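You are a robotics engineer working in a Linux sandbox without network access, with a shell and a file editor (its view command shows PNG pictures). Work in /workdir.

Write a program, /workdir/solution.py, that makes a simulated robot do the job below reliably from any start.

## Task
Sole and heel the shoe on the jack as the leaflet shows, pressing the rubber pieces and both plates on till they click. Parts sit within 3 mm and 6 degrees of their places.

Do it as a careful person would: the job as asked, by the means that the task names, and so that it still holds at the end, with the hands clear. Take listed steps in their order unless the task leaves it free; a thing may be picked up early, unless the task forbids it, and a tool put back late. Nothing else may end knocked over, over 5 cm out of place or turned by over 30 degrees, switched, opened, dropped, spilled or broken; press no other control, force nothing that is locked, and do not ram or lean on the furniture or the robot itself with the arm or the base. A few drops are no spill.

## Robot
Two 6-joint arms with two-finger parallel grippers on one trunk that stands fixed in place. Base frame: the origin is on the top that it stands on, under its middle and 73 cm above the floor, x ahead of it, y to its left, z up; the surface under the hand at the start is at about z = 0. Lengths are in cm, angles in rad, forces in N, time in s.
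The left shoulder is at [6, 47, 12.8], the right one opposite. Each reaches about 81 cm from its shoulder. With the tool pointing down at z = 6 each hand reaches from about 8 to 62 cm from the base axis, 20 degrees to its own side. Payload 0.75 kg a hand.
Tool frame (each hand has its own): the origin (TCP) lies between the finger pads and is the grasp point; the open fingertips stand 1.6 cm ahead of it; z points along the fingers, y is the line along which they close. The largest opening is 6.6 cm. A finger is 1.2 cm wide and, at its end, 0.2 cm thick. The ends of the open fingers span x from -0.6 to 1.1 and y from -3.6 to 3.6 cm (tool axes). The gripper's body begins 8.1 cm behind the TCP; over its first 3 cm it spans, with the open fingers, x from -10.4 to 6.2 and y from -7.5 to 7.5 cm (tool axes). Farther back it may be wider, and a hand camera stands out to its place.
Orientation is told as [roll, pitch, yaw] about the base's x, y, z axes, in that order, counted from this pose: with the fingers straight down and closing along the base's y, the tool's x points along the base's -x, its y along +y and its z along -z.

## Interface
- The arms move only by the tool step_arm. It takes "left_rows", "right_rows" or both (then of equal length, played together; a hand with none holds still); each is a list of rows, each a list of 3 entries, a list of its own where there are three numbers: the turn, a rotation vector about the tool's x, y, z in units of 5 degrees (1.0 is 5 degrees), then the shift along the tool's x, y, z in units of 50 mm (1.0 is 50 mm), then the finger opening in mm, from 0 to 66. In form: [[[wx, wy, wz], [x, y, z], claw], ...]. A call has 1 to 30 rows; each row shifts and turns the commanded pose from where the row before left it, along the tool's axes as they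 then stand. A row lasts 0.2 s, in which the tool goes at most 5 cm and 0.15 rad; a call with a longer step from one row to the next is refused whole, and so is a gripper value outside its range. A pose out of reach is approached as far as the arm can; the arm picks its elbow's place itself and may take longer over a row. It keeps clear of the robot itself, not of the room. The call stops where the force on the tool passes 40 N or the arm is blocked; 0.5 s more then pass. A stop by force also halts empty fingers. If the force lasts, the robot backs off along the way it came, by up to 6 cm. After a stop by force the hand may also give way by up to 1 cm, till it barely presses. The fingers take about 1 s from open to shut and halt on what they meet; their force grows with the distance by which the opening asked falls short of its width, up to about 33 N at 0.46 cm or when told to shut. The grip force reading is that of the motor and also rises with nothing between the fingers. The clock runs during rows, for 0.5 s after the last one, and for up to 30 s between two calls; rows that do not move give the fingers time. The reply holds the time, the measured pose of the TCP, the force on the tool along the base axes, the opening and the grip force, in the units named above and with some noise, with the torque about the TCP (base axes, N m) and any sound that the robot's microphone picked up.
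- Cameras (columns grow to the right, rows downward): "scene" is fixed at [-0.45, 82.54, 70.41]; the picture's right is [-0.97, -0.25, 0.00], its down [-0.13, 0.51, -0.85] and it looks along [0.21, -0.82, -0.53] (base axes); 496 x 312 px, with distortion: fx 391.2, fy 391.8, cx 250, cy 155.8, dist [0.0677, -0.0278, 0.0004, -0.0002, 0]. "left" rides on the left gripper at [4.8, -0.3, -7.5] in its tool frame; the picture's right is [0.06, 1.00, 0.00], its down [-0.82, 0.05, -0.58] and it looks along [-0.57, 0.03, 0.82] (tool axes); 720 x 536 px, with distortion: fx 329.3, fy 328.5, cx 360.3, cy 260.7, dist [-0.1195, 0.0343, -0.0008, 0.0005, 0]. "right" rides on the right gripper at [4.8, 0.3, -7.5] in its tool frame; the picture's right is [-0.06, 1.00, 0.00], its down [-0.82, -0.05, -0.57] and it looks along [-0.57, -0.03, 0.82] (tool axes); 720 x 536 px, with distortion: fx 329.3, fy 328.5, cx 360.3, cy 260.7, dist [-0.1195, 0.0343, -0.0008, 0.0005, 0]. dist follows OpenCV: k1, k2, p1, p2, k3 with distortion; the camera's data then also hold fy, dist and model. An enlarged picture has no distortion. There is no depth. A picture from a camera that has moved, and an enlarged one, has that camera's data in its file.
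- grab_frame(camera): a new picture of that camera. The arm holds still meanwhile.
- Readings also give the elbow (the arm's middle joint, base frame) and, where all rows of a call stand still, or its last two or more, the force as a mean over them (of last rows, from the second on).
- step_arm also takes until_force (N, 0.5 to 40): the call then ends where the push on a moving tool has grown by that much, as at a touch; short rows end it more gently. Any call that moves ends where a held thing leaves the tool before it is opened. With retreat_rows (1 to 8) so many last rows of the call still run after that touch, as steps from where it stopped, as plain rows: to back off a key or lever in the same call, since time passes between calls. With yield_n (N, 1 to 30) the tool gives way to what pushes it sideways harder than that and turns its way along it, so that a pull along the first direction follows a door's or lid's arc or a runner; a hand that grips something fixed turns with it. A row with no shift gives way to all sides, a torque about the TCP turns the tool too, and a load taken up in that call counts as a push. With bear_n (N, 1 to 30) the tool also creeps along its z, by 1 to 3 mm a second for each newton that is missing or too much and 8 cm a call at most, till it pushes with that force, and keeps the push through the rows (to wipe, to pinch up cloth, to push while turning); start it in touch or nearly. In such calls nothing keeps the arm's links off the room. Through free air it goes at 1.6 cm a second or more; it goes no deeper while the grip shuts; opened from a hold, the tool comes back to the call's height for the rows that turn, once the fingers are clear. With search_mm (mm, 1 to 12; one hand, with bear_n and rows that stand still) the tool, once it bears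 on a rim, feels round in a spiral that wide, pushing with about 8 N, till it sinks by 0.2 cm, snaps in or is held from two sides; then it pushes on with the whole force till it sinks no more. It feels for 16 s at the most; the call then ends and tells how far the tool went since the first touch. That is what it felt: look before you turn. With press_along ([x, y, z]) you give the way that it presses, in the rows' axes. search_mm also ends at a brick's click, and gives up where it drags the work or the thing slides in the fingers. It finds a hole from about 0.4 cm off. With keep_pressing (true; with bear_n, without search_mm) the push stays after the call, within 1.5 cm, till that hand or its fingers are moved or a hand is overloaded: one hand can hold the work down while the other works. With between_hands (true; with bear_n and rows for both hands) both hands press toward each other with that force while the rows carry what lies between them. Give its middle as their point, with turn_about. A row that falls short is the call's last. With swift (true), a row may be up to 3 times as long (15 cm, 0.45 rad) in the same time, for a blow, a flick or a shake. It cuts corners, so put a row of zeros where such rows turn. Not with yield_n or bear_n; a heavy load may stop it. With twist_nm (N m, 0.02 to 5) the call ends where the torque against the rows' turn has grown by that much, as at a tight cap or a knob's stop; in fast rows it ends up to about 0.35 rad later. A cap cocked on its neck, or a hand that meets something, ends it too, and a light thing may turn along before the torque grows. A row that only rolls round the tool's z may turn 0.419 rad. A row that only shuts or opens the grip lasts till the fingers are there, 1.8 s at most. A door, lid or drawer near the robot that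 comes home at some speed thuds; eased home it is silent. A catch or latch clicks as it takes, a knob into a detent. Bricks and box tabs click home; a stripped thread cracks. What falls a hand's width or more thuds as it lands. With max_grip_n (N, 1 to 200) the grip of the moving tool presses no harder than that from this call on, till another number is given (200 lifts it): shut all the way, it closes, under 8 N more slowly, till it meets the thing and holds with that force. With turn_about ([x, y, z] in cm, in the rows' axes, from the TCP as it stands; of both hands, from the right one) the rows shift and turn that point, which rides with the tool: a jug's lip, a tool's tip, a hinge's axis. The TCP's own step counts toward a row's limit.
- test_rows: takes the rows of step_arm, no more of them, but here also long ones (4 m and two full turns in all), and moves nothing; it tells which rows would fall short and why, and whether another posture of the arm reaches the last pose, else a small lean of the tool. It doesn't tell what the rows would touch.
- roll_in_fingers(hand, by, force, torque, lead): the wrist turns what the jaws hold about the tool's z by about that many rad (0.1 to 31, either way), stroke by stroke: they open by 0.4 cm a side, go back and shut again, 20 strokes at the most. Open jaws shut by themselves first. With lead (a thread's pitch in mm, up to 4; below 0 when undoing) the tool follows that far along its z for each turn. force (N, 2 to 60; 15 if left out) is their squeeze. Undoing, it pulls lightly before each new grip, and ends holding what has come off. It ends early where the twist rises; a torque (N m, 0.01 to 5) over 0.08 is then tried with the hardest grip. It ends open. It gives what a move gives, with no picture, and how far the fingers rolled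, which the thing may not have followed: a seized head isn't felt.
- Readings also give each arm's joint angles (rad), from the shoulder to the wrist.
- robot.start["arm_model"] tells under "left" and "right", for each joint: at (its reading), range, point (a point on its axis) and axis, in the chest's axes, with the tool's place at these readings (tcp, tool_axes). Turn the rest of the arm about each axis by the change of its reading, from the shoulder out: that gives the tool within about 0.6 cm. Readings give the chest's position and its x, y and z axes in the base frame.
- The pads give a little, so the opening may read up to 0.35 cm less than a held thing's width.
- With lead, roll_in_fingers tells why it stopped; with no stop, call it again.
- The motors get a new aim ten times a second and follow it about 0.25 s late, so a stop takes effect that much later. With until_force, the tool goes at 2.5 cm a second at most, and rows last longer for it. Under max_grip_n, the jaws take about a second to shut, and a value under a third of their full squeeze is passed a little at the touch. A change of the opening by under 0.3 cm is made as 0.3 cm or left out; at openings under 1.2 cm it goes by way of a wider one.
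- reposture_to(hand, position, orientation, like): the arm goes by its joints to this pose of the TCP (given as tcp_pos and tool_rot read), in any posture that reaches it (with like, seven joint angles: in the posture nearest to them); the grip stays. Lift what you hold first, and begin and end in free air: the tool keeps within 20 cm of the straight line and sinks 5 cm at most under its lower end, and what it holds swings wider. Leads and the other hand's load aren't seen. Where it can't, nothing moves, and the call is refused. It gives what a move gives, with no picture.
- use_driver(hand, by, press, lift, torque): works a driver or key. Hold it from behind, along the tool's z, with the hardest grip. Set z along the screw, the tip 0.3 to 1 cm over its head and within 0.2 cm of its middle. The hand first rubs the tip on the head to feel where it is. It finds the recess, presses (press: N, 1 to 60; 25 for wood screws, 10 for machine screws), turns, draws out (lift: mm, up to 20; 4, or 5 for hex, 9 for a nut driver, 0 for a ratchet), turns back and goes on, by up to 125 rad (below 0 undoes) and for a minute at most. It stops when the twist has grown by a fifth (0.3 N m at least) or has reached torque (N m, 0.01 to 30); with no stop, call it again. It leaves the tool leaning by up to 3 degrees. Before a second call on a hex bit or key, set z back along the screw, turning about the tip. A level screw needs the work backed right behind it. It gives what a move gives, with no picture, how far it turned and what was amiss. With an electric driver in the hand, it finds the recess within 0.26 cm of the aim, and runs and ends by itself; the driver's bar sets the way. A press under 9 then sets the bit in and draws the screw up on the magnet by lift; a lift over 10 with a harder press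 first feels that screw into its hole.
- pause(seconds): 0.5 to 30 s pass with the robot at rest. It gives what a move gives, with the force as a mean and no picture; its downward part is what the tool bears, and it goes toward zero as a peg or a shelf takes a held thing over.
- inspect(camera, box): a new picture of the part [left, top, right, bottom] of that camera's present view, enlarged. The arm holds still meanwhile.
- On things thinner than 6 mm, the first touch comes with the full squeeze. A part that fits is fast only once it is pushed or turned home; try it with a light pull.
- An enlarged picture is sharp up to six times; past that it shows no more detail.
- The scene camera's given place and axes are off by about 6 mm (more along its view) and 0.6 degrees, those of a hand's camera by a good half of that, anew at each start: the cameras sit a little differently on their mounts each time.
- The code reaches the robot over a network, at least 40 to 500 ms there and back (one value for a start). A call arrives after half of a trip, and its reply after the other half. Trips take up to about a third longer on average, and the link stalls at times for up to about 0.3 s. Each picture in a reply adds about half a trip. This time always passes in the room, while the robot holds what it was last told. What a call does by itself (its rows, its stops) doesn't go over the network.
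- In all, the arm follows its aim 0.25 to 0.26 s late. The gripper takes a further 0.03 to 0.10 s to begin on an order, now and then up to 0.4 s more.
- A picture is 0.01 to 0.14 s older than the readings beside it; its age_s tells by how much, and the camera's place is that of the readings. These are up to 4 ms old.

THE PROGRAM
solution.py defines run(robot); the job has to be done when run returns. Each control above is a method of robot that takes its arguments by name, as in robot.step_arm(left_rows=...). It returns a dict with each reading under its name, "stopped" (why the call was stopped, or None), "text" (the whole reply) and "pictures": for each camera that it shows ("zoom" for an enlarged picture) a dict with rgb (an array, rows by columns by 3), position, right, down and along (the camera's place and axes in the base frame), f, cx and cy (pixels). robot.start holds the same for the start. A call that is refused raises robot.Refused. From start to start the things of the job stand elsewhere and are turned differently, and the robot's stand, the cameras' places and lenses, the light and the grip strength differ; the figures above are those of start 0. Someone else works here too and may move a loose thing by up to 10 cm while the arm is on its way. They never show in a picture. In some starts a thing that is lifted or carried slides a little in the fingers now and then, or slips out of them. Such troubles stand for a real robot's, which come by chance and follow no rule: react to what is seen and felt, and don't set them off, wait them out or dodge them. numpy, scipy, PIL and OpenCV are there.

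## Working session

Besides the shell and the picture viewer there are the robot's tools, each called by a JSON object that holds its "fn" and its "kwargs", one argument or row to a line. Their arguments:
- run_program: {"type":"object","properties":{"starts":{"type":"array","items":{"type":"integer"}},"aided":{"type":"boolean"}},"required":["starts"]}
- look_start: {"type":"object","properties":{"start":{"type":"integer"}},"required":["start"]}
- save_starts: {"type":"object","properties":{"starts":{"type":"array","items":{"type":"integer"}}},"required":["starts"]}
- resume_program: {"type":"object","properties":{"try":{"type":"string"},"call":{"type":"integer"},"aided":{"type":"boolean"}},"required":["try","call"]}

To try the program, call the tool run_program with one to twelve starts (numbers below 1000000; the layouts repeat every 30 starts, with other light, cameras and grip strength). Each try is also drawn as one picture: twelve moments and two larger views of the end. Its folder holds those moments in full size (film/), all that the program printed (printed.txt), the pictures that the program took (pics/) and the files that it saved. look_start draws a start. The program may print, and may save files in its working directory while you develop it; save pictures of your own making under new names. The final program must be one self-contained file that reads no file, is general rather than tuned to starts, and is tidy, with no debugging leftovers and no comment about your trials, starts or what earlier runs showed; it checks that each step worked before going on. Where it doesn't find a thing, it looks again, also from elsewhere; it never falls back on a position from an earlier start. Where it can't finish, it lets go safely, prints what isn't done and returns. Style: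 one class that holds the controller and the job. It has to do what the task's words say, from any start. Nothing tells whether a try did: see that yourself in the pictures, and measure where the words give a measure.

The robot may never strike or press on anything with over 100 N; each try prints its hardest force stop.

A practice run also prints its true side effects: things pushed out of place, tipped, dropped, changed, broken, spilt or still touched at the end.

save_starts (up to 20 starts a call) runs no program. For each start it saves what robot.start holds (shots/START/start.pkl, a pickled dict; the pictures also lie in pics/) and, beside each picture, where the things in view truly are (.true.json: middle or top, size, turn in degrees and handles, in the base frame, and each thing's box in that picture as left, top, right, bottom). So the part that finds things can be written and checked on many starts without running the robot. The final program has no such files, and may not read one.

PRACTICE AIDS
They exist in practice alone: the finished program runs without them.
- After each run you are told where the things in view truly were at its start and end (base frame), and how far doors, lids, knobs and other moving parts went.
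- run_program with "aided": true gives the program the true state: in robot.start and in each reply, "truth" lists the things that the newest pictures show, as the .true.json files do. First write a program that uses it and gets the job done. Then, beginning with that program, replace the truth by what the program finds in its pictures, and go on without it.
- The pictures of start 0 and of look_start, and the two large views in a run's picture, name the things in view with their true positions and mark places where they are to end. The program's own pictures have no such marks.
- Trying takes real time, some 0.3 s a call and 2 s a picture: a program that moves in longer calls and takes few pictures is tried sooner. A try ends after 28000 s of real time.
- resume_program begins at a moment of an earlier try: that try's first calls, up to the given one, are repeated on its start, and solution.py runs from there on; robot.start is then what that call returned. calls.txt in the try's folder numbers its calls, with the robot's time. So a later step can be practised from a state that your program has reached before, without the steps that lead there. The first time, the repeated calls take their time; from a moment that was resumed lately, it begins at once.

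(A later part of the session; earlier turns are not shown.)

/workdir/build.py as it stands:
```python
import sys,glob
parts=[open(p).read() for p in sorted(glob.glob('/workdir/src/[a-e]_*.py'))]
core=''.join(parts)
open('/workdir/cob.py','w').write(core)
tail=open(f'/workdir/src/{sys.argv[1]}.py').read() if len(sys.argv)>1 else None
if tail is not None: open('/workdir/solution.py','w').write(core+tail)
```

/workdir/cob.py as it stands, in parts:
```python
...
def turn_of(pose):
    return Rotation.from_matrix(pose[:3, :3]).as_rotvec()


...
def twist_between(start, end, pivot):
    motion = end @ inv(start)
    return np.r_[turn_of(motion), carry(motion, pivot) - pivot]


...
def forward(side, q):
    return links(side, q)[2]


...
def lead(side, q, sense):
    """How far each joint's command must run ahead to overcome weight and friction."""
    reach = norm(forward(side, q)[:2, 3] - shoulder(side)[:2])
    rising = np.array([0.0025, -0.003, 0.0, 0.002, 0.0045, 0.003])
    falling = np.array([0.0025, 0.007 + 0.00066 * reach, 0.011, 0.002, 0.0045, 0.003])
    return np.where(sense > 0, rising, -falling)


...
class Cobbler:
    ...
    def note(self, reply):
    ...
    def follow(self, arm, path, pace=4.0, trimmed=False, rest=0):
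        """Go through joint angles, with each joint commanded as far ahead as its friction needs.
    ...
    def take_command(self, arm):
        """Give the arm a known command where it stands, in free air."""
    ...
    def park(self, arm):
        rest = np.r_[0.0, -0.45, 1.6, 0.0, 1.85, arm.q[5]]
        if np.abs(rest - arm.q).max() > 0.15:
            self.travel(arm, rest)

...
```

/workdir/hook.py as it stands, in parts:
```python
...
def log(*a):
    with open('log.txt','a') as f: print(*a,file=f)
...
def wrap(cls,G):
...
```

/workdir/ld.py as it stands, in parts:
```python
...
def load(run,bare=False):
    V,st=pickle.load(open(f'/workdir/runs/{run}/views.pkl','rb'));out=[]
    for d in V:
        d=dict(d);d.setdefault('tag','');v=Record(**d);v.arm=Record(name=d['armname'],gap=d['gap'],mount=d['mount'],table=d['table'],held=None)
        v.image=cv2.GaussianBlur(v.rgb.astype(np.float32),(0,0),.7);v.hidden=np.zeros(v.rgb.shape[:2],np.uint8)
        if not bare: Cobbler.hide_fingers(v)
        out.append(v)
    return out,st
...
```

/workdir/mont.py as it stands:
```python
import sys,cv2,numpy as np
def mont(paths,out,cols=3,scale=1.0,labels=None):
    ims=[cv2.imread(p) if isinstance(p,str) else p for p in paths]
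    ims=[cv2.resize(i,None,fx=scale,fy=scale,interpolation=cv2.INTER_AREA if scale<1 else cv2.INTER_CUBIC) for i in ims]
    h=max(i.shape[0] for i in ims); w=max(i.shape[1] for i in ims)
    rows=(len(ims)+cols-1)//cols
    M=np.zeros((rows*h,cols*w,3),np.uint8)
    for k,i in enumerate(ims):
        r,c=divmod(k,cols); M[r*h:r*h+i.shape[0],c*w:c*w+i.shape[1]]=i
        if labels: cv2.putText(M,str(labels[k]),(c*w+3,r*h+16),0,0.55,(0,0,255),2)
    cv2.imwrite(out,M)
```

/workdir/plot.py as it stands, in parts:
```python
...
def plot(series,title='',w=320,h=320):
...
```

```bash
cd /workdir; cat runs/017_start0/log.txt | cut -c1-150
```

```text
[43 t=90 r=7] shoe 0 sup 0.85 seen 1.00 [-0.001 -0.004 -0.    -0.024 -0.013  0.05 ]
[46 t=94 r=11] shoe 1 sup 0.82 seen 0.95 [ 0.001 -0.002 -0.    -0.019 -0.014  0.027]
[54 t=101 r=17] tilt 0 yaw 0 op 3.6 3.6
[55 t=102 r=19] 0 [-0.006 -0.001  0.004 -0.051  0.038  0.847] [  7.  -14.8   3.2]
[56 t=104 r=19] 1 [-0.004 -0.001  0.004 -0.062  0.092  0.837] [  6.7 -15.1   5.1]
[57 t=105 r=20] 2 [-0.004 -0.001  0.004 -0.074  0.142  0.788] [  6.5 -15.6   4.4]
[58 t=106 r=22] 3 [-0.006 -0.001  0.004 -0.073  0.095  0.747] [  5.6 -14.7   4.2]
[59 t=108 r=23] 4 [-0.004 -0.001  0.005 -0.084  0.16   0.637] [  7.5 -15.1   4.4]
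[60 t=109 r=24] 5 [-0.006 -0.001  0.006 -0.036  0.168  0.527] [  5.9 -14.    4.5]
[61 t=110 r=25] 6 [-0.006 -0.001  0.006 -0.037  0.188  0.517] [  5.9 -11.8   3.2]
[62 t=112 r=26] 7 [-0.003 -0.001  0.006 -0.076  0.223  0.268] [  7.4 -15.4   2.7]
[63 t=113 r=27] 8 [-0.004 -0.001  0.006 -0.076  0.232  0.258] [  7.3 -14.5   3. ]
[64 t=114 r=28] 9 [-0.006 -0.001  0.005 -0.096  0.207  0.177] [  6.5 -14.1   3.8]
[65 t=115 r=29] 10 [-0.006 -0.001  0.005 -0.096  0.207  0.167] [  6.2 -13.9   3. ]
[66 t=115 r=31] shoe 2 sup 0.78 seen 0.94 [-0.004 -0.001 -0.    -0.024 -0.006 -0.059]
[66 t=115 r=31] [-0.004 -0.001  0.005 -0.076  0.208  0.183]
[71 t=123 r=38] shoe 3 sup 0.79 seen 1.00 [-0.004 -0.008  0.    -0.051 -0.002 -0.107]
[74 t=127 r=42] shoe 4 sup 0.77 seen 0.91 [-0.    -0.005  0.001  0.019 -0.007 -0.063]
[82 t=135 r=50] tilt 0.5 yaw 0 op 3.6 3.6
[83 t=136 r=51] 0 [-0.008 -0.002  0.008  0.017 -0.03   1.161] [  6.4 -10.9   0.9]
[84 t=137 r=53] 1 [-0.008 -0.002  0.008 -0.014 -0.     1.122] [  7.1 -10.4   1.3]
[85 t=139 r=54] 2 [-0.009 -0.002  0.008 -0.014 -0.002  1.131] [ 5.2 -7.5  1.3]
[86 t=140 r=55] 3 [-0.011 -0.004  0.009  0.001 -0.035  1.142] [ 5.4 -8.7  2.3]
[87 t=141 r=56] 4 [-0.013 -0.005  0.008  0.014 -0.059  1.153] [ 5.3 -7.6  1.9]
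[88 t=143 r=56] 5 [-0.014 -0.006  0.008 -0.005 -0.091  1.163] [ 4.9 -6.4  2.4]
[89 t=144 r=57] 6 [-0.018 -0.009  0.009  0.039 -0.148  1.184] [ 4.4 -6.2  3.4]
[90 t=145 r=59] 7 [-0.018 -0.009  0.007  0.008 -0.125  1.092] [ 4.3 -7.7  3.2]
[91 t=146 r=60] 8 [-0.018 -0.009  0.007 -0.    -0.104  1.072] [ 5.  -7.3  2.5]
[92 t=148 r=61] 9 [-0.02  -0.01   0.005  0.009 -0.128  0.962] [ 5.1 -6.9  2.8]
[93 t=149 r=62] 10 [-0.02  -0.01   0.005 -0.002 -0.108  0.943] [ 1.8 -3.5  1.6]
[94 t=149 r=64] shoe 5 sup 0.77 seen 0.92 [-0.    -0.005 -0.    -0.008  0.012  0.018]
[94 t=149 r=64] [-0.02  -0.009  0.005  0.004 -0.113  0.934]
[99 t=160 r=75] shoe 6 sup 0.98 seen 0.52 [ 0.003 -0.007  0.002 -0.128 -0.048 -0.023]
[102 t=164 r=79] shoe 7 sup 0.96 seen 0.43 [ 0.006 -0.005  0.    -0.02   0.001  0.003]
[109 t=171 r=85] tilt 0.5 yaw 3.141592653589793 op 3.6 3.6
[110 t=172 r=86] 0 [ 0.01   0.004 -0.004  0.05   0.037  0.844] [-2.8  4.2 -0.1]
[111 t=173 r=87] 1 [ 0.01   0.004 -0.004  0.049  0.047  0.834] [ 0.1 -1.1  2.9]
[112 t=174 r=87] 2 [ 0.01   0.004 -0.004  0.068  0.037  0.814] [-1.4  0.4  2.3]
[113 t=176 r=88] 3 [ 0.007  0.002 -0.003  0.123 -0.016  0.817] [ 0.  -1.3  4.1]
[114 t=177 r=89] 4 [ 0.008  0.002 -0.003  0.124  0.006  0.775] [ 1.1 -1.   3.9]
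[115 t=178 r=90] 5 [ 0.005  0.    -0.004  0.137 -0.039  0.769] [ 1.3 -2.3  5. ]
[116 t=180 r=91] 6 [ 0.006  0.001 -0.003  0.135 -0.02   0.73 ] [-0.8 -1.5  4.6]
[117 t=181 r=92] 7 [ 0.005  0.    -0.002  0.148 -0.     0.56 ] [ 1.4 -2.6  5.6]
[118 t=182 r=93] 8 [ 0.005  0.    -0.002  0.186  0.009  0.491] [ 1.8 -2.3  6. ]
[119 t=184 r=94] 9 [ 0.005  0.    -0.002  0.195  0.01   0.381] [ 1.1 -1.5  5.2]
[120 t=185 r=95] 10 [ 0.003  0.    -0.002  0.206 -0.032  0.313] [ 0.7 -1.2  7. ]
[121 t=185 r=96] shoe 8 sup 0.89 seen 0.42 [ 0.004 -0.006 -0.001  0.001  0.014 -0.008]
[121 t=185 r=96] [ 0.003  0.001 -0.002  0.209 -0.04   0.316]
[126 t=196 r=106] shoe 9 sup 0.86 seen 0.99 [-0.    -0.002 -0.    -0.028 -0.014 -0.005]
[129 t=200 r=111] shoe 10 sup 0.83 seen 0.26 [-0.002 -0.002 -0.001  0.021 -0.007  0.001]
[137 t=209 r=117] tilt 0 yaw 0 op 0 0.0
[138 t=210 r=118] 0 [-0.011 -0.009  0.005  0.074 -0.046  0.927] [ 3.6 -6.8 -0.8]
[139 t=211 r=120] 1 [-0.014 -0.01   0.005  0.158 -0.128  0.924] [  5.7 -11.1   3.2]
[140 t=213 r=120] 2 [-0.018 -0.011  0.005  0.189 -0.174  0.932] [  6.9 -14.6   4.7]
[141 t=214 r=121] 3 [-0.02  -0.013  0.007  0.173 -0.178  0.932] [  6.2 -12.5   3.3]
[142 t=215 r=122] 4 [-0.018 -0.011  0.007  0.168 -0.135  0.782] [  8.4 -14.5   4.4]
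[143 t=216 r=123] 5 [-0.018 -0.013  0.006  0.185 -0.145  0.782] [  5.8 -13.1   2.7]
[144 t=218 r=123] 6 [-0.018 -0.013  0.006  0.183 -0.115  0.663] [  6.8 -14.5   3.9]
[145 t=219 r=124] 7 [-0.018 -0.013  0.006  0.184 -0.099  0.653] [  5.3 -11.7   3.1]
[146 t=220 r=125] 8 [-0.019 -0.013  0.006  0.205 -0.109  0.542] [  6.3 -13.1   4.6]
[147 t=222 r=126] 9 [-0.019 -0.013  0.006  0.204 -0.099  0.532] [  5.8 -11.8   4. ]
[148 t=223 r=127] 10 [-0.021 -0.015  0.006  0.238 -0.132  0.461] [  6.7 -12.8   4. ]
[149 t=223 r=128] shoe 11 sup 0.80 seen 0.23 [-0.009  0.    -0.013  0.    -0.031 -0.061]
[149 t=223 r=129] [-0.021 -0.015  0.006  0.229 -0.126  0.469]
```

```bash
cd /workdir; cat > src/x_fric.py <<'E'


import sys; sys.path.insert(0,'/workdir')
import hook,traceback,pickle
def run(robot):
    c=hook.wrap(Cobbler,globals())(robot);D=[];rng=np.random.default_rng(int(abs(robot.start['right_tcp_pos'][0])*100))
    try:
        for a in c.arms: c.park(a)
        Q=[np.array([-.7,.62,.85,.2,1.2,.5]),np.array([-.3,.1,1.7,0,1.3,0.])]
        for a,q in zip(c.arms,Q):
            q[0]=0.;a.aim is None and c.take_command(a);c.follow(a,[q-[0,.3,0,0,0,0]],rest=2)
        aims=[a.aim.copy() for a in c.arms];base=[x.copy() for x in aims]
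        def go(new,n=1,rest=0):
            rows={}
            for a,x,y in zip(c.arms,aims,new):
                ps=[forward(a.side,z) for z in np.linspace(x,y,n+1)];st=[inv(p)@q for p,q in zip(ps,ps[1:])]+[np.eye(4)]*rest
                rows[a.name+'_rows']=[[(turn_of(s)/np.radians(5)).tolist(),(s[:3,3]/5).tolist(),66.] for s in st]
            r=c.note(c.robot.step_arm(**rows));aims[:]=new
            D.append((r['time'],n,rest,np.array(new),np.array([a.q for a in c.arms])))
        B=np.array([.004,.025,.009,.004,.006,.004]);sense=np.ones((2,6))
        for k in range(170):
            off=np.array(aims)-base
            flip=(rng.random((2,6))<.18)|(off*sense>.07+B);sense=np.where(flip,-sense,sense)
            size=rng.choice([0,.001,.002,.003,.005,.008,.014,.025],(2,6),p=[.1,.15,.2,.15,.15,.1,.1,.05])
            if k%12==11: go(list(aims),1,6);continue
            go(list(np.array(aims)+sense*(size+flip*B*rng.uniform(1.2,2.2,(2,6)))),1 if k<110 else 3)
    except Exception: hook.log(traceback.format_exc());print('failed')
    finally: pickle.dump(D,open('fric.pkl','wb'))
E
python build.py x_fric; cat plot.py
```

```text
import cv2,numpy as np
def plot(series,title='',w=320,h=320):
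    im=np.full((h,w,3),255,np.uint8);X=np.concatenate([s[0] for s in series]);Y=np.concatenate([s[1] for s in series])
    x0,x1,y0,y1=X.min(),X.max()+1e-9,Y.min(),Y.max()+1e-9
    f=lambda x,y:(int(30+(x-x0)/(x1-x0)*(w-40)),int(h-20-(y-y0)/(y1-y0)*(h-40)))
    def ticks(a,b):
        st=10**np.floor(np.log10((b-a)/3));st*=5 if (b-a)/st>20 else 2 if (b-a)/st>10 else 1
        return np.arange(np.ceil(a/st)*st,b,st)
    for t in ticks(x0,x1): cv2.line(im,f(t,y0),f(t,y1),(225,225,225));cv2.putText(im,'%g'%round(t,4),(f(t,y0)[0]-8,h-5),0,.35,(0,0,0))
    for t in ticks(y0,y1): cv2.line(im,f(x0,t),f(x1,t),(225,225,225));cv2.putText(im,'%g'%round(t,4),(0,f(x0,t)[1]+3),0,.35,(0,0,0))
    for (x,y,*o),c in zip(series,[(200,0,0),(0,0,230),(0,150,0),(150,0,150),(0,150,200),(0,0,0)]*3):
        P=[f(a,b) for a,b in zip(x,y)]
        if not o: cv2.polylines(im,[np.array(P)],False,c,1,cv2.LINE_AA)
        for p in P: cv2.circle(im,p,2 if not o else 1,c,-1)
    cv2.putText(im,title,(40,14),0,.5,(0,0,0));return im
```

{"fn": "run_program", "kwargs": {
  "starts": [0,8]
}}

```text
start 0: the program ran to its end; ended at 205 s after 175 calls; force stops 0; side effects: none; picture: runs/018_start0/film.png
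truly, at the start (base frame, cm): steel shank middle [40.0, 4.9, 0.3], turned -137.0 degrees; cork filler middle [28.2, 26.1, 2.0], turned -73.0 degrees; leather outsole middle [12.9, 15.5, 1.2], turned 155.0 degrees; brown heel lift middle [25.0, -25.0, 2.1], turned -101.0 degrees; tan heel lift middle [34.2, -26.8, 2.1], turned -101.0 degrees; brown heel lift middle [32.4, -35.8, 2.1], turned -101.0 degrees; tan heel lift middle [23.2, -34.0, 2.1], turned -101.0 degrees; rubber heel piece middle [21.4, -43.0, 2.1], turned -101.0 degrees; brass heel plate middle [31.1, -42.3, 1.8], turned -101.0 degrees; steel toe plate middle [30.1, -47.9, 2.0], turned -101.0 degrees; rubber grip pad middle [30.9, 17.3, 1.8], turned -73.0 degrees; lasted shoe middle [27.5, -6.0, 10.3], turned -90.0 degrees; heel parts board middle [27.7, -35.1, 0.9], turned -101.0 degrees; leaflet middle [57.0, -24.6, 13.3], turned -93.0 degrees; sole parts board middle [22.0, 25.8, 1.8], turned -73.0 degrees
truly, at the end (base frame, cm): steel shank middle [40.0, 4.9, 0.3], turned -137.0 degrees; cork filler middle [28.2, 26.1, 2.0], turned -73.0 degrees; leather outsole middle [12.9, 15.5, 1.2], turned 155.0 degrees; brown heel lift middle [25.0, -25.0, 2.1], turned -101.0 degrees; tan heel lift middle [23.2, -34.0, 2.1], turned -101.0 degrees; rubber heel piece middle [21.4, -43.0, 2.1], turned -101.0 degrees; brass heel plate middle [31.1, -42.3, 1.8], turned -101.0 degrees; steel toe plate middle [30.1, -47.9, 2.0], turned -101.0 degrees; rubber grip pad middle [30.9, 17.3, 1.8], turned -73.0 degrees; heel parts board middle [27.7, -35.1, 0.9], turned -101.0 degrees; leaflet middle [57.0, -24.6, 13.3], turned -93.0 degrees

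start 8: the program ran to its end; ended at 199 s after 175 calls; force stops 0; side effects: none; picture: runs/018_start8/film.png
truly, at the start (base frame, cm): steel shank middle [41.7, 6.0, 0.3], turned -146.0 degrees; cork filler middle [25.5, 23.5, 2.0], turned -98.0 degrees; leather outsole middle [30.5, 40.1, 0.9], turned -63.0 degrees; brown heel lift middle [27.2, -30.5, 2.1], turned -103.0 degrees; tan heel lift middle [36.4, -32.7, 2.1], turned -103.0 degrees; brown heel lift middle [34.2, -41.7, 2.1], turned -103.0 degrees; tan heel lift middle [25.1, -39.5, 2.1], turned -103.0 degrees; rubber heel piece middle [23.0, -48.4, 2.1], turned -103.0 degrees; brass heel plate middle [32.7, -48.1, 1.8], turned -103.0 degrees; steel toe plate middle [31.5, -53.7, 2.0], turned -103.0 degrees; rubber grip pad middle [24.2, 14.4, 1.8], turned -98.0 degrees; lasted shoe middle [27.5, -6.0, 10.3], turned -90.0 degrees; heel parts board middle [29.6, -40.8, 0.9], turned -103.0 degrees; sole parts board middle [19.8, 25.8, 1.8], turned -98.0 degrees; leaflet middle [61.9, -26.9, 13.3], turned -91.0 degrees
truly, at the end (base frame, cm): steel shank middle [41.7, 6.0, 0.3], turned -146.0 degrees; cork filler middle [25.5, 23.5, 2.0], turned -98.0 degrees; leather outsole middle [30.5, 40.1, 0.9], turned -63.0 degrees; brown heel lift middle [27.2, -30.5, 2.1], turned -103.0 degrees; tan heel lift middle [36.4, -32.7, 2.1], turned -103.0 degrees; brown heel lift middle [34.2, -41.7, 2.1], turned -103.0 degrees; tan heel lift middle [25.1, -39.5, 2.1], turned -103.0 degrees; rubber heel piece middle [23.0, -48.4, 2.1], turned -103.0 degrees; brass heel plate middle [32.7, -48.1, 1.8], turned -103.0 degrees; steel toe plate middle [31.5, -53.7, 2.0], turned -103.0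 degrees; rubber grip pad middle [24.2, 14.4, 1.8], turned -98.0 degrees; heel parts board middle [29.6, -40.8, 0.9], turned -103.0 degrees; leaflet middle [61.9, -26.9, 13.3], turned -91.0 degrees
```

```bash
cd /workdir; cat > tf.py <<'E'
import pickle,numpy as np
from plot import plot
from mont import mont
np.set_printoptions(precision=1,suppress=True,linewidth=200)
I=[]
for r in ('018_start0','018_start8'):
    D=pickle.load(open(f'runs/{r}/fric.pkl','rb'));A=np.array([d[3] for d in D])*1e3;Q=np.array([d[4] for d in D])*1e3;n=np.array([d[1] for d in D]);rest=np.array([d[2] for d in D])
    print(Q[0],Q[-1])
    for a in range(2):
        for j in range(6):
            dq=np.diff(Q[:,a,j]);lead=(A-Q)[1:,a,j]
            I.append(plot([(np.clip(dq,-15,15)[m],lead[m],1) for m in ((n[1:]==1)&(rest[1:]==0),rest[1:]>0,n[1:]==3)],f'{r[4:]} arm{a} j{j}',310,250))
mont(I,'v/a.png',6)
E
python tf.py
```

```text
[[  -2.  325.  850.  190. 1206.  503.]
 [  -9. -195. 1705.   10. 1316.   -2.]] [[  38.  248.  846.  253. 1215.  482.]
 [ -23. -262. 1751.   51. 1267.   52.]]
[[  -3.  332.  860.  204. 1196.  515.]
 [  -2. -204. 1703.    5. 1292.    0.]] [[  28.  309.  836.  257. 1199.  483.]
 [  17. -258. 1733.  -72. 1293.   47.]]
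```

View /workdir/v/a.png

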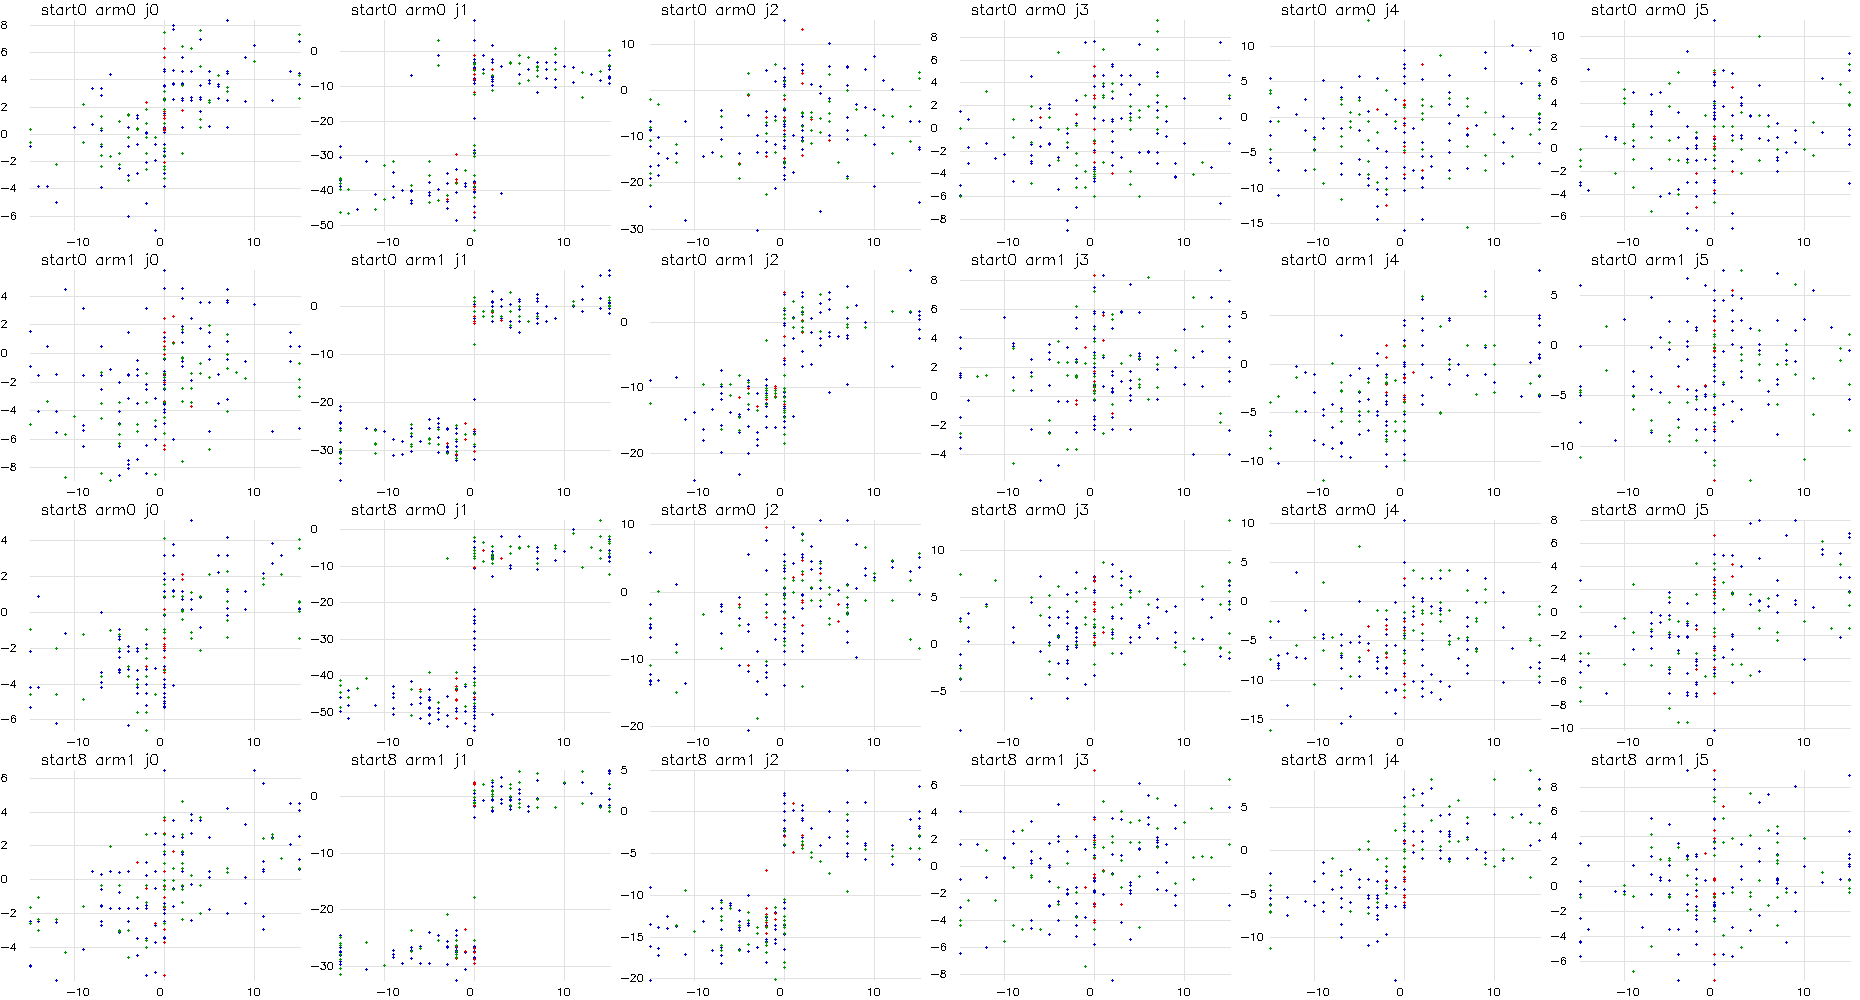

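```bash
cd /workdir; cat > tf.py <<'E'
import pickle,numpy as np
from plot import plot
from mont import mont
np.set_printoptions(precision=1,suppress=True,linewidth=200)
I=[]
for r in ('018_start0',):
    D=pickle.load(open(f'runs/{r}/fric.pkl','rb'));A=np.array([d[3] for d in D])*1e3;Q=np.array([d[4] for d in D])*1e3;n=np.array([d[1] for d in D]);rest=np.array([d[2] for d in D])
    for a in range(2):
        for j in range(6):
            t=np.arange(70.)
            I.append(plot([(t,A[:70,a,j]),(t,Q[:70,a,j])],f'{r[4:]} arm{a} j{j}',620,260))
mont(I,'v/a.png',3)
E
python tf.py
```

```text
(no output)
```

View /workdir/v/a.png

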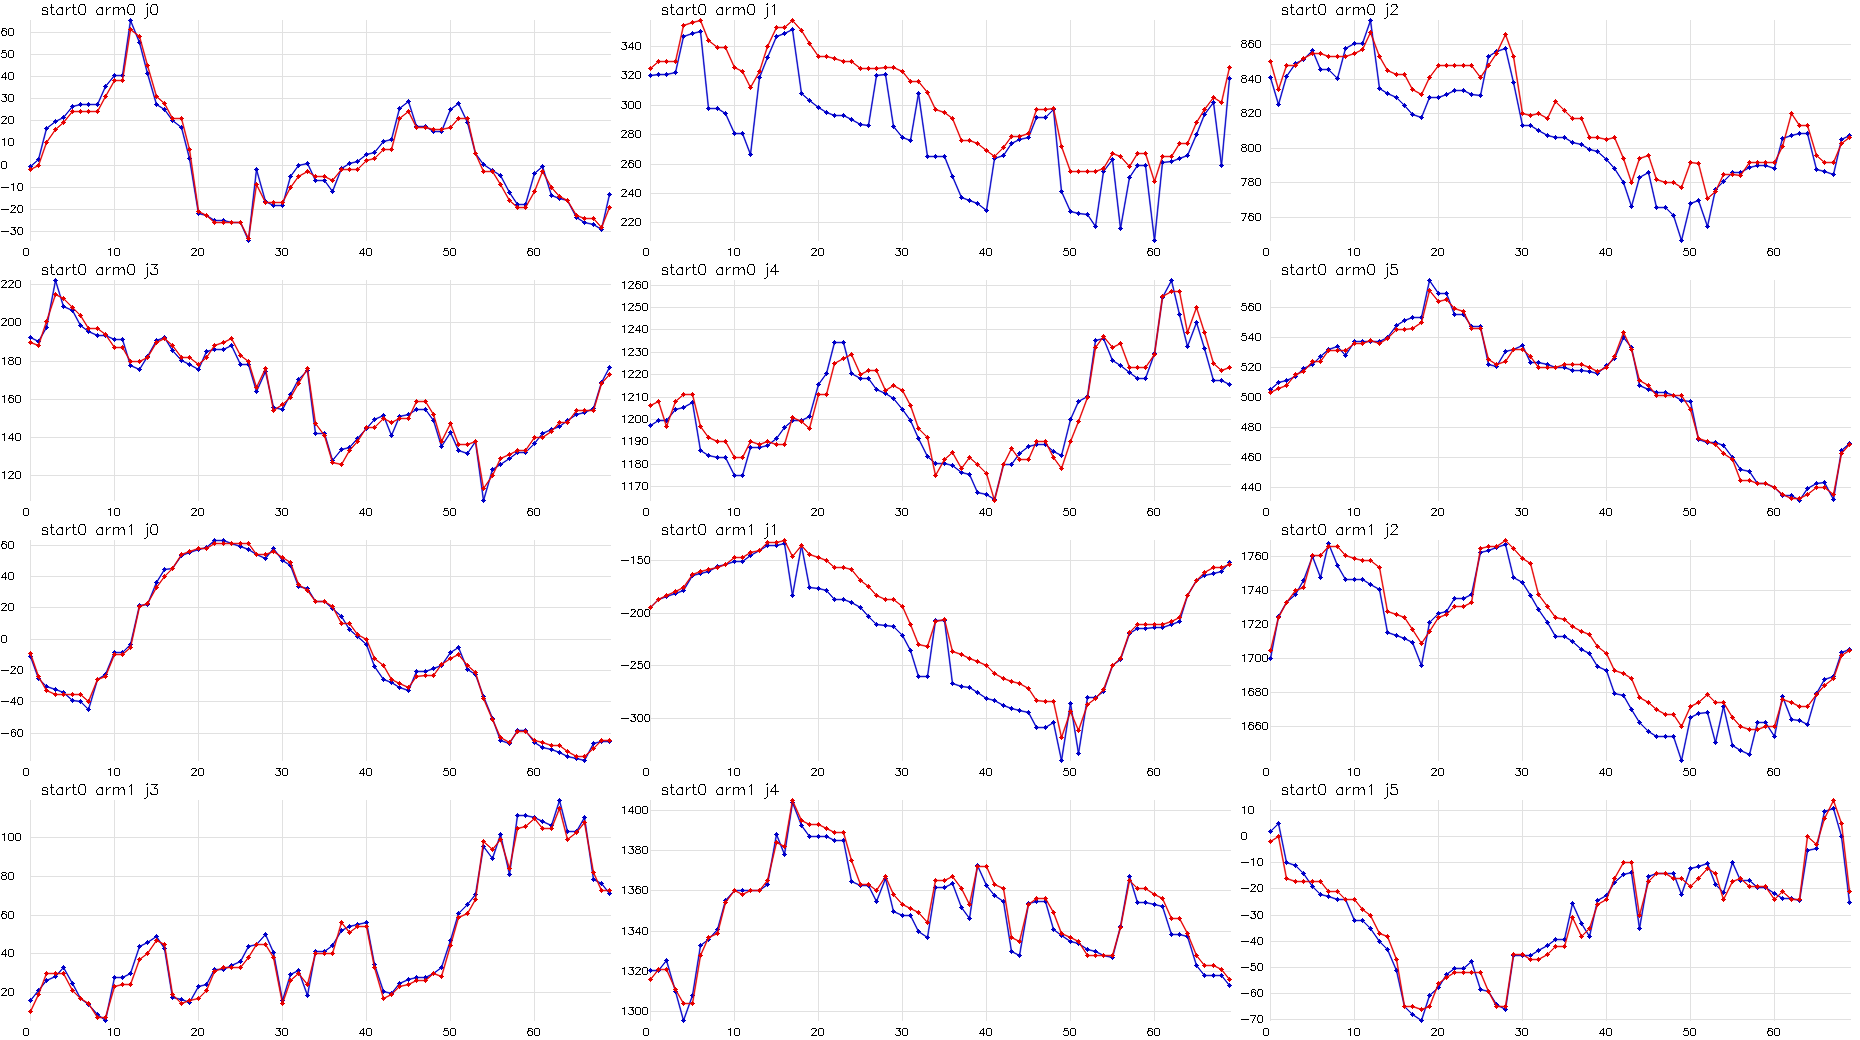

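```bash
cd /workdir; cat > tf.py <<'E'
import pickle,numpy as np
from cob import *
np.set_printoptions(precision=1,suppress=True,linewidth=220,floatmode='fixed')
for r in ('018_start0','018_start8'):
    D=pickle.load(open(f'runs/{r}/fric.pkl','rb'));A=np.array([d[3] for d in D])*1e3;Q=np.array([d[4] for d in D])*1e3;n=np.array([d[1] for d in D]);rest=np.array([d[2] for d in D])
    for a in range(2):
        L=(A-Q)[:,a];dq=np.diff(Q[:,a],axis=0,prepend=Q[:1,a]);R=np.full(L.shape,np.nan)
        for j in range(6):
            for s in(1,-1):
                m=dq[:,j]*s>1.5;R[m,j]=L[m,j]-L[m,j].mean()
        print(r,a,'band',np.array([[L[dq[:,j]*s>1.5,j].mean() for s in(1,-1)] for j in range(6)]).ravel())
        print('  std',np.nanstd(R,0))
        for lag in (1,2,4,8,16): print('  ac',lag,10*np.nanmean(R[lag:]*R[:-lag],0)/np.nanvar(R,0))
        print(10*np.ma.corrcoef(np.ma.masked_invalid(R).T).data)
        print('  dq hist',np.bincount(np.round(np.abs(dq)).astype(int).ravel())[:16])
        if r[-1]=='0' and a==0:
            for k in range(20,50): print(k,rest[k],A[k,a]-A[k-1,a],dq[k],L[k])
E
python tf.py
```

```text
018_start0 0 band [  3.7  -0.7  -6.3 -36.7  -5.4 -11.6   0.8  -1.5  -1.1  -3.0   1.9   0.1]
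  std [2.1 8.4 7.5 3.3 5.4 3.3]
  ac 1 [4.1 0.5 4.4 0.3 3.7 1.7]
  ac 2 [2.6 0.7 1.6 1.0 0.2 0.0]
  ac 4 [ 2.0  1.5 -0.6  1.5 -0.7  1.2]
  ac 8 [-0.7  1.1  0.2  0.2 -0.3 -0.2]
  ac 16 [0.8 1.1 1.9 1.1 0.3 1.0]
[[10.0  0.4  1.7 -4.3 -1.2  3.3]
 [ 0.4 10.0 -3.1 -0.5  4.0  0.4]
 [ 1.7 -3.1 10.0  2.0 -7.2 -2.4]
 [-4.3 -0.5  2.0 10.0 -0.8 -4.0]
 [-1.2  4.0 -7.2 -0.8 10.0  0.9]
 [ 3.3  0.4 -2.4 -4.0  0.9 10.0]]
  dq hist [226  48 138  70  67  79  26 101  14  43  24  24  22   6  33   5]
20 0 [-25.0  -5.0   0.0  -3.0  14.0  -9.1] [-28.0  -9.0   7.0  -4.0  15.0  -7.0] [ -0.9 -34.8 -18.6  -2.6   4.4   4.8]
21 0 [-1.0 -3.0  2.0  9.6  5.0  0.0] [-2.0  0.0  0.0  4.0  0.0  1.0] [  0.1 -37.8 -16.6   3.0   9.4   3.8]
22 0 [ -2.0  -2.0   2.0   1.0  14.0 -14.0] [-3.0 -1.0  0.0  6.0 14.0 -6.0] [  1.1 -38.8 -14.6  -2.0   9.4  -4.2]
23 6 [0.0 0.0 0.0 0.0 0.0 0.0] [ 0.0 -2.0  0.0  2.0  2.0 -2.0] [  1.1 -36.8 -14.6  -4.0   7.4  -2.2]
24 0 [ -1.0  -3.0  -2.0   2.0 -14.0  -8.0] [  0.0   0.0   0.0   2.0   2.0 -11.0] [  0.1 -39.8 -16.6  -4.0  -8.6   0.8]
25 0 [ 0.0 -3.0 -1.0 -9.7 -2.0  0.0] [ 0.0 -5.0 -7.0 -9.0 -9.0  0.0] [  0.1 -37.8 -10.6  -4.7  -1.6   0.8]
26 0 [ -8.0  -1.0  22.6   0.0   0.0 -25.0] [ -7.0   0.0   7.0  -3.0   2.0 -21.0] [ -0.9 -38.8   5.0  -1.7  -3.6  -3.2]
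27 0 [ 31.6  33.8   3.0 -14.0  -5.0  -1.0] [ 24.0   0.0   7.0 -14.0   0.0  -3.0] [ 6.8 -5.0  1.0 -1.7 -8.6 -1.2]
28 0 [-14.1   1.0   2.0  10.4  -2.0   9.9] [-8.0  1.0 11.0 10.0 -9.0  2.0] [ 0.7 -5.0 -8.0 -1.3 -1.6  6.7]
29 0 [ -2.0 -35.3 -19.7 -19.2  -2.0   1.0] [  0.0   0.0 -13.0 -22.0   2.0   8.0] [ -1.3 -40.3 -14.7   1.5  -5.6  -0.3]
30 0 [  0.0  -8.0 -25.0  -1.0  -5.0   3.0] [  0.0  -3.0 -33.0   3.0  -2.0   0.0] [ -1.3 -45.3  -6.7  -2.5  -8.6   2.7]
31 0 [ 12.9  -2.0   0.0   7.8  -5.0 -11.7] [ 7.0 -7.0 -1.0  4.0 -7.0 -5.0] [  4.6 -40.3  -5.7   1.3  -6.6  -4.0]
32 0 [ 5.0 32.3 -3.0  8.0 -8.0  0.0] [  5.0   0.0   1.0   7.0 -10.0  -7.0] [ 4.6 -7.9 -9.7  2.3 -4.6  3.0]
33 0 [  1.0 -42.8  -3.0   5.0  -8.0  -1.0] [ 2.0 -7.0 -3.0  8.0 -4.0  0.0] [  3.6 -43.7  -9.7  -0.7  -8.6   2.0]
34 0 [ -7.7   0.0  -1.0 -33.3  -3.0  -2.0] [ -2.0 -12.0  10.0 -29.0 -17.0   0.0] [ -2.0 -31.7 -20.7  -5.1   5.4   0.0]
35 6 [0.0 0.0 0.0 0.0 0.0 0.0] [ 0.0 -2.0 -5.0 -6.0  7.0  2.0] [ -2.0 -29.7 -15.7   0.9  -1.6  -2.0]
36 0 [ -5.0 -14.0  -3.0 -14.2  -1.0  -2.0] [ -2.0  -4.0  -5.0 -14.0   3.0   0.0] [ -5.0 -39.7 -13.7   0.8  -5.6  -4.0]
37 0 [ 10.6 -14.0  -1.0   5.8  -3.0   0.0] [  5.0 -15.0   0.0  -1.0  -7.0   0.0] [  0.6 -38.7 -14.7   7.6  -1.6  -4.0]
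38 0 [ 2.0 -2.0 -3.0  1.0 -1.0 -1.0] [  0.0   0.0 -11.0   7.0   5.0  -2.0] [  2.6 -40.7  -6.7   1.6  -7.6  -3.0]
39 0 [ 1.0 -2.0 -1.0  5.0 -8.0 -1.0] [ 0.0 -2.0  0.0  5.0 -3.0 -3.0] [  3.6 -40.7  -7.7   1.6 -12.6  -1.0]
40 0 [ 3.0 -5.0 -5.0  5.0 -1.0  4.9] [ 4.0 -5.0 -1.0  7.0 -4.0  3.0] [  2.6 -40.7 -11.7  -0.4  -9.6   0.9]
41 0 [ 1.0 35.6 -5.0  5.0 -2.0  5.0] [  1.0  -4.0   1.0   0.0 -12.0   7.0] [  2.6  -1.2 -17.7   4.6   0.4  -1.1]
42 0 [ 5.0  2.0 -8.0  2.0 15.3 14.0] [  4.0   6.0 -12.0   5.0  16.0  16.0] [  3.6  -5.2 -13.7   1.6  -0.2  -3.1]
43 0 [  1.0   8.0 -14.0 -10.5   0.0  -6.9] [  0.0   8.0 -14.0  -2.0   7.0 -11.0] [  4.6  -5.2 -13.7  -6.9  -7.2   1.0]
44 0 [ 14.0   3.0  16.7   9.7   5.0 -25.0] [ 14.0   0.0  14.0   2.0  -5.0 -21.0] [  4.6  -2.2 -11.0   0.8   2.8  -3.0]
45 0 [ 3.0  1.0  3.0  1.0  3.0 -3.0] [ 3.0  2.0  2.0  0.0  0.0 -3.0] [  4.6  -3.2 -10.0   1.8   5.8  -3.0]
46 0 [-11.3  14.0 -20.1   3.0   1.0  -2.0] [ -7.0  16.0 -14.0   9.0   8.0  -7.0] [  0.3  -5.2 -16.2  -4.2  -1.2   2.0]
47 6 [0.0 0.0 0.0 0.0 0.0 0.0] [ 0.0  0.0 -2.0  0.0  0.0  0.0] [  0.3  -5.2 -14.2  -4.2  -1.2   2.0]
48 0 [-2.0  5.0 -5.0 -5.9 -3.0 -2.0] [-1.0  1.0  0.0 -7.0 -7.0  0.0] [ -0.7  -1.2 -19.2  -3.1   2.8   0.0]
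49 0 [  0.0 -55.2 -14.0 -14.0  -2.0  -3.0] [  0.0 -26.0  -3.0 -14.0  -5.0   0.0] [ -0.7 -30.4 -30.2  -3.1   5.8  -3.0]
018_start0 1 band [ -0.6  -3.4  -0.3 -27.9  -0.1 -13.0   2.2   0.9   0.8  -4.4  -1.1  -3.4]
  std [2.9 2.7 3.7 2.8 3.2 4.3]
  ac 1 [5.7 4.6 5.6 1.2 2.9 3.4]
  ac 2 [ 4.1  2.8  5.0 -0.5  2.6  2.4]
  ac 4 [3.2 1.9 2.5 1.1 2.5 1.6]
  ac 8 [ 1.0  1.5 -0.2 -0.9 -0.2  2.1]
  ac 16 [ 1.7 -1.0 -2.2 -0.2 -0.2  1.8]
[[10.0 -1.3 -0.9 -5.6 -0.4  7.4]
 [-1.3 10.0 -7.9  1.6  3.9 -0.0]
 [-0.9 -7.9 10.0 -1.4 -5.6 -1.2]
 [-5.6  1.6 -1.4 10.0  0.4 -5.5]
 [-0.4  3.9 -5.6  0.4 10.0 -0.1]
 [ 7.4 -0.0 -1.2 -5.5 -0.1 10.0]]
  dq hist [224  57 156  72  70  87  22  90  16  43  19  21  20   6  22   5]
018_start8 0 band [  1.0  -3.1  -7.1 -45.9   0.8  -6.3   3.2   1.1  -4.0  -6.2   1.3  -2.9]
  std [1.6 6.4 5.6 3.2 4.2 3.2]
  ac 1 [ 0.2  0.5  2.7 -1.0  0.8 -0.0]
  ac 2 [2.5 0.5 2.4 2.4 1.6 2.0]
  ac 4 [1.1 0.5 1.5 0.7 0.6 0.6]
  ac 8 [ 1.0  0.9 -0.6 -0.4  1.5  1.0]
  ac 16 [-0.1  0.9 -0.4  1.8  0.7  0.0]
[[10.0 -0.2 -1.3 -7.4  1.2  4.7]
 [-0.2 10.0 -4.7 -0.9  4.1 -0.6]
 [-1.3 -4.7 10.0  1.4 -5.8 -0.3]
 [-7.4 -0.9  1.4 10.0 -1.0 -5.1]
 [ 1.2  4.1 -5.8 -1.0 10.0 -0.5]
 [ 4.7 -0.6 -0.3 -5.1 -0.5 10.0]]
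  dq hist [221  51 173  68  67  84  28  78  12  37  13  17  28   8  37   9]
018_start8 1 band [  1.3  -2.0   0.4 -27.3  -2.8 -14.0   0.8  -1.3   2.4  -4.9   1.2  -0.3]
  std [2.0 2.1 2.4 2.8 2.8 3.1]
  ac 1 [ 2.4  1.6  1.8 -0.6  1.7  1.2]
  ac 2 [ 3.8  0.1 -1.1 -0.2  1.6  0.4]
  ac 4 [ 3.2  0.2  2.9 -1.4 -0.0 -0.7]
  ac 8 [ 1.7  0.3 -0.5  0.6  1.1 -0.6]
  ac 16 [ 0.5 -0.2 -0.3  0.6 -1.4  1.8]
[[10.0  1.4  0.9 -4.6 -0.6  5.9]
 [ 1.4 10.0 -4.6 -1.7  4.3  1.0]
 [ 0.9 -4.6 10.0  0.7 -5.3  0.8]
 [-4.6 -1.7  0.7 10.0 -0.5 -4.9]
 [-0.6  4.3 -5.3 -0.5 10.0  0.7]
 [ 5.9  1.0  0.8 -4.9  0.7 10.0]]
  dq hist [216  59 162  64  73  74  27  98  16  38  19  18  25  10  23   8]
```

```bash
cd /workdir; cat > tf.py <<'E'
import pickle,numpy as np
from cob import *
np.set_printoptions(precision=1,suppress=True,linewidth=220,floatmode='fixed')
for r in ('018_start0','018_start8'):
    D=pickle.load(open(f'runs/{r}/fric.pkl','rb'));A=np.array([d[3] for d in D]);Q=np.array([d[4] for d in D]);n=np.array([d[1] for d in D]);rest=np.array([d[2] for d in D])
    for a in range(2):
        side=2*a-1;L=(A-Q)[:,a];dq=np.diff(Q[:,a],axis=0,prepend=Q[:1,a])
        band=np.array([[np.median(L[dq[:,j]*s>.0015,j]) for s in(1,-1)] for j in range(6)])
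        # play operator prediction from commands only
        p=Q[0,a].copy();E=[];S=[]
        for k in range(1,len(D)):
            p=np.clip(p,A[k,a]-band[:,0],A[k,a]-band[:,1]);T=forward(side,p);U=forward(side,Q[k,a]);E.append(twist_between(T,U,T[:3,3]))
            S.append(twist_between(forward(side,A[k-1,a]),forward(side,A[k,a]),T[:3,3]))
        E=np.array(E)*[1e3,1e3,1e3,10,10,10];S=np.array(S)*[1e3,1e3,1e3,10,10,10];E-=E.mean(0)
        print(r,a,'std mrad/mm',E.std(0),'rest',E[rest[1:]>0].std(0),'n3',E[n[1:]==3].std(0),'diff',np.diff(E,axis=0).std(0))
        print('   ac',[(10*(E[l:]*E[:-l]).mean(0)/E.var(0)) for l in (1,4)])
        print('   corr with step',np.array([10*np.corrcoef(E[:,i],S[:,i])[0,1] for i in range(6)]))
        if r[-1]=='0' and a==1:
            for k in range(20,60): print(k,rest[k+1],S[k],E[k])
E
python tf.py
```

```text
018_start0 0 std mrad/mm [2.7 5.2 2.7 1.0 0.9 2.0] rest [2.7 2.8 2.3 0.9 0.7 1.5] n3 [2.7 5.0 2.5 1.1 0.8 1.9] diff [3.6 6.5 3.2 1.2 0.9 2.3]
   ac [array([1.0, 2.3, 3.0, 3.2, 4.8, 3.4]), array([ 1.5,  0.5, -0.2,  2.5,  1.1,  1.6])]
   corr with step [-5.7 -5.1 -5.8 -3.6 -3.8 -4.8]
018_start0 1 std mrad/mm [2.5 3.2 2.9 0.7 0.9 0.9] rest [2.3 2.6 2.8 0.6 0.7 0.8] n3 [2.2 3.5 3.1 0.6 0.6 0.9] diff [3.0 4.3 3.6 0.7 0.7 1.0]
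   ac [array([2.7, 1.1, 2.5, 5.6, 6.3, 4.1]), array([ 0.6, -1.3, -0.2,  3.8,  3.2,  1.6])]
   corr with step [-5.2 -3.5 -4.6 -2.5 -3.4 -1.7]
20 0 [ 2.1 -0.8 -3.9 -0.4  0.5  0.4] [-1.2 -1.5  1.2  0.6 -0.5  0.4]
21 0 [ 8.5 -1.4  3.2 -2.3  3.2  0.2] [ 0.9 -3.4 -0.8  1.3 -0.7  1.0]
22 6 [-0.0 -0.0  0.0  0.0  0.0  0.0] [ 2.9 -3.3 -0.9  1.3 -0.3  1.0]
23 0 [  4.0 -21.1  -5.5   3.5  -0.1   1.4] [-0.2  3.8  2.3  0.2 -0.8  0.4]
24 0 [-1.4 17.6  8.4 -5.2 -0.6 -6.7] [-0.3 -4.0 -3.9  0.2 -0.8  0.2]
25 0 [ 8.2 -6.6 -1.0 -1.1  0.9  2.5] [-4.5 -2.4  4.0  0.4 -0.7 -0.5]
26 0 [  0.7 -14.2   1.5   0.4  -0.8   2.4] [ 1.1  0.8  1.0 -0.1 -0.9  0.0]
27 0 [ 3.9 12.2 -0.4 -2.8 -0.1 -0.8] [-3.5  0.2  2.2 -1.0 -0.9  0.3]
28 0 [ -2.4 -35.8 -14.6   6.8   0.6   8.0] [-1.4  5.6 -2.1 -1.6 -1.1 -0.7]
29 0 [-24.2 -14.3  -8.5   0.5  -7.7   4.0] [-0.1  0.7 -1.6 -0.4 -0.7  0.1]
30 0 [ 14.6 -21.3  -2.2  -0.4   1.7   7.8] [-1.8  0.5  0.2 -1.3 -0.9 -0.5]
31 0 [  4.3 -40.8 -16.0  -0.4  -4.5  12.0] [-0.5  2.5  2.4  0.1 -0.5  0.6]
32 0 [-11.7 -11.3  -4.3   2.0  -2.9   3.1] [ 6.0 -0.2 -0.3  0.0 -0.3  1.1]
33 0 [ 21.2  70.7  -7.2   2.5   2.2 -17.0] [ 0.1 -0.1 -0.6 -0.4 -1.2  1.1]
34 6 [ 0.0 -0.0 -0.0  0.0  0.0  0.0] [ 0.0  0.9 -0.6  0.1 -1.2  0.7]
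35 0 [  8.5 -59.5 -18.0  -8.8  -1.3  21.1] [-3.9  1.2  4.0  0.4 -1.0  0.6]
36 0 [  5.8 -20.6   2.7   2.8  -0.1   3.8] [ 3.0  4.8  1.6 -0.2 -1.6 -0.2]
37 0 [ 0.4 -8.2 -3.3  1.3 -2.4  1.5] [-1.4 -0.9  1.1 -0.1 -0.2  1.0]
38 0 [  5.5  13.9 -16.2  -4.7  -1.4   2.9] [ 0.2 -0.5  0.3  0.5 -0.5  0.1]
39 0 [  1.8 -16.9  -7.3   1.6  -1.5   3.2] [-0.8  3.9  2.4 -0.1  0.0  0.1]
40 0 [-19.8 -20.6 -22.5   2.5  -9.4   6.3] [ 0.5 -1.0  1.4 -0.7  0.8  0.6]
41 0 [-12.8  -8.6 -13.3  -0.2  -5.7   2.3] [-0.4 -0.9  1.3 -0.7  1.5  0.9]
42 0 [ -1.4 -36.0  -3.6   5.4  -1.1   6.3] [ 2.4  5.0 -4.3 -1.6 -0.4 -1.0]
43 0 [ -4.2 -12.3  17.4   1.1  -0.0   4.0] [ 0.6  2.0 -1.5 -1.2 -0.2  0.1]
44 0 [ 10.8  19.1 -18.9  -4.7   0.0   0.4] [-1.7 -1.3  0.3 -1.2 -0.8  0.3]
45 0 [  1.0 -16.0  11.4  -2.3   4.5   5.9] [ 0.0  1.7 -3.5 -1.1 -1.3 -0.2]
46 6 [ 0.0 -0.0 -0.0  0.0 -0.0  0.0] [-0.0 -2.3 -2.5 -0.9 -1.0  1.3]
47 0 [ 1.9 -8.7  2.1  3.5  1.0 -0.5] [ 1.1 -0.3 -2.2 -1.3 -1.3  1.1]
48 0 [ -1.7 -52.7   9.7  -5.2   1.3  17.8] [-1.9 -3.7 -2.6 -1.5 -0.5  0.2]
49 0 [ 19.0  75.9   2.2   6.0   5.9 -28.2] [-3.9 -4.3  2.4 -1.8 -1.5  0.6]
50 0 [ 13.8 -46.4   5.0  -9.3   3.7  15.7] [-2.1 -3.7 -0.3 -1.3 -1.7  0.2]
51 0 [  6.0  51.3 -14.1   9.4  -4.1 -19.0] [-3.7 -4.0  0.4 -1.2 -0.8 -0.9]
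52 0 [  1.1 -19.2   5.3   2.4  -0.1   6.8] [-0.6  1.9 -2.7 -0.4 -0.8 -2.6]
53 0 [24.0 23.2 -6.8 -1.5  0.2 -9.1] [ 1.5 -1.1  1.6  1.0 -1.0 -0.9]
54 0 [ -1.6   1.8 -25.8   7.4  -6.7  -0.2] [ 3.1 -1.7  4.0  0.1 -0.2 -0.5]
55 0 [10.6 16.0 -4.2 -1.6 -2.3 -1.6] [-2.2  2.3  1.3 -0.0 -0.9 -0.9]
56 0 [-17.8  49.2  -3.0  -1.1  -4.9 -10.2] [ 2.2 -0.2  3.7  0.4 -0.2 -0.6]
57 0 [29.9  8.6 14.0  0.6  9.0 -6.9] [-5.8  0.9  1.7  0.7 -1.4  0.4]
58 6 [ 0.0  0.0  0.0  0.0 -0.0  0.0] [-4.6  2.8  1.8  0.4 -1.2 -0.3]
59 0 [-2.2 -8.1 -6.4  1.5 -3.2  2.6] [-1.2 -0.7  4.1  0.6 -0.6  0.2]
018_start8 0 std mrad/mm [2.6 4.9 2.7 0.8 0.7 1.9] rest [1.8 3.0 2.5 0.9 0.4 1.5] n3 [2.8 4.9 2.4 0.8 0.7 1.8] diff [3.5 6.4 3.0 0.8 0.9 2.2]
   ac [array([0.6, 1.4, 3.6, 4.5, 2.5, 2.6]), array([-0.2, -0.5,  0.8,  0.2,  1.8, -0.4])]
   corr with step [-5.0 -4.2 -4.6 -1.1 -3.8 -2.7]
018_start8 1 std mrad/mm [2.2 3.4 2.8 0.5 0.7 0.9] rest [1.8 3.2 2.7 0.5 0.6 0.7] n3 [1.9 3.6 2.7 0.5 0.6 0.8] diff [3.0 4.1 3.3 0.6 0.7 1.1]
   ac [array([0.7, 2.5, 3.0, 3.2, 3.9, 3.2]), array([ 1.0, -0.3, -0.6,  1.8,  2.9,  1.0])]
   corr with step [-3.7 -4.2 -5.2 -3.7 -4.5 -3.6]
```

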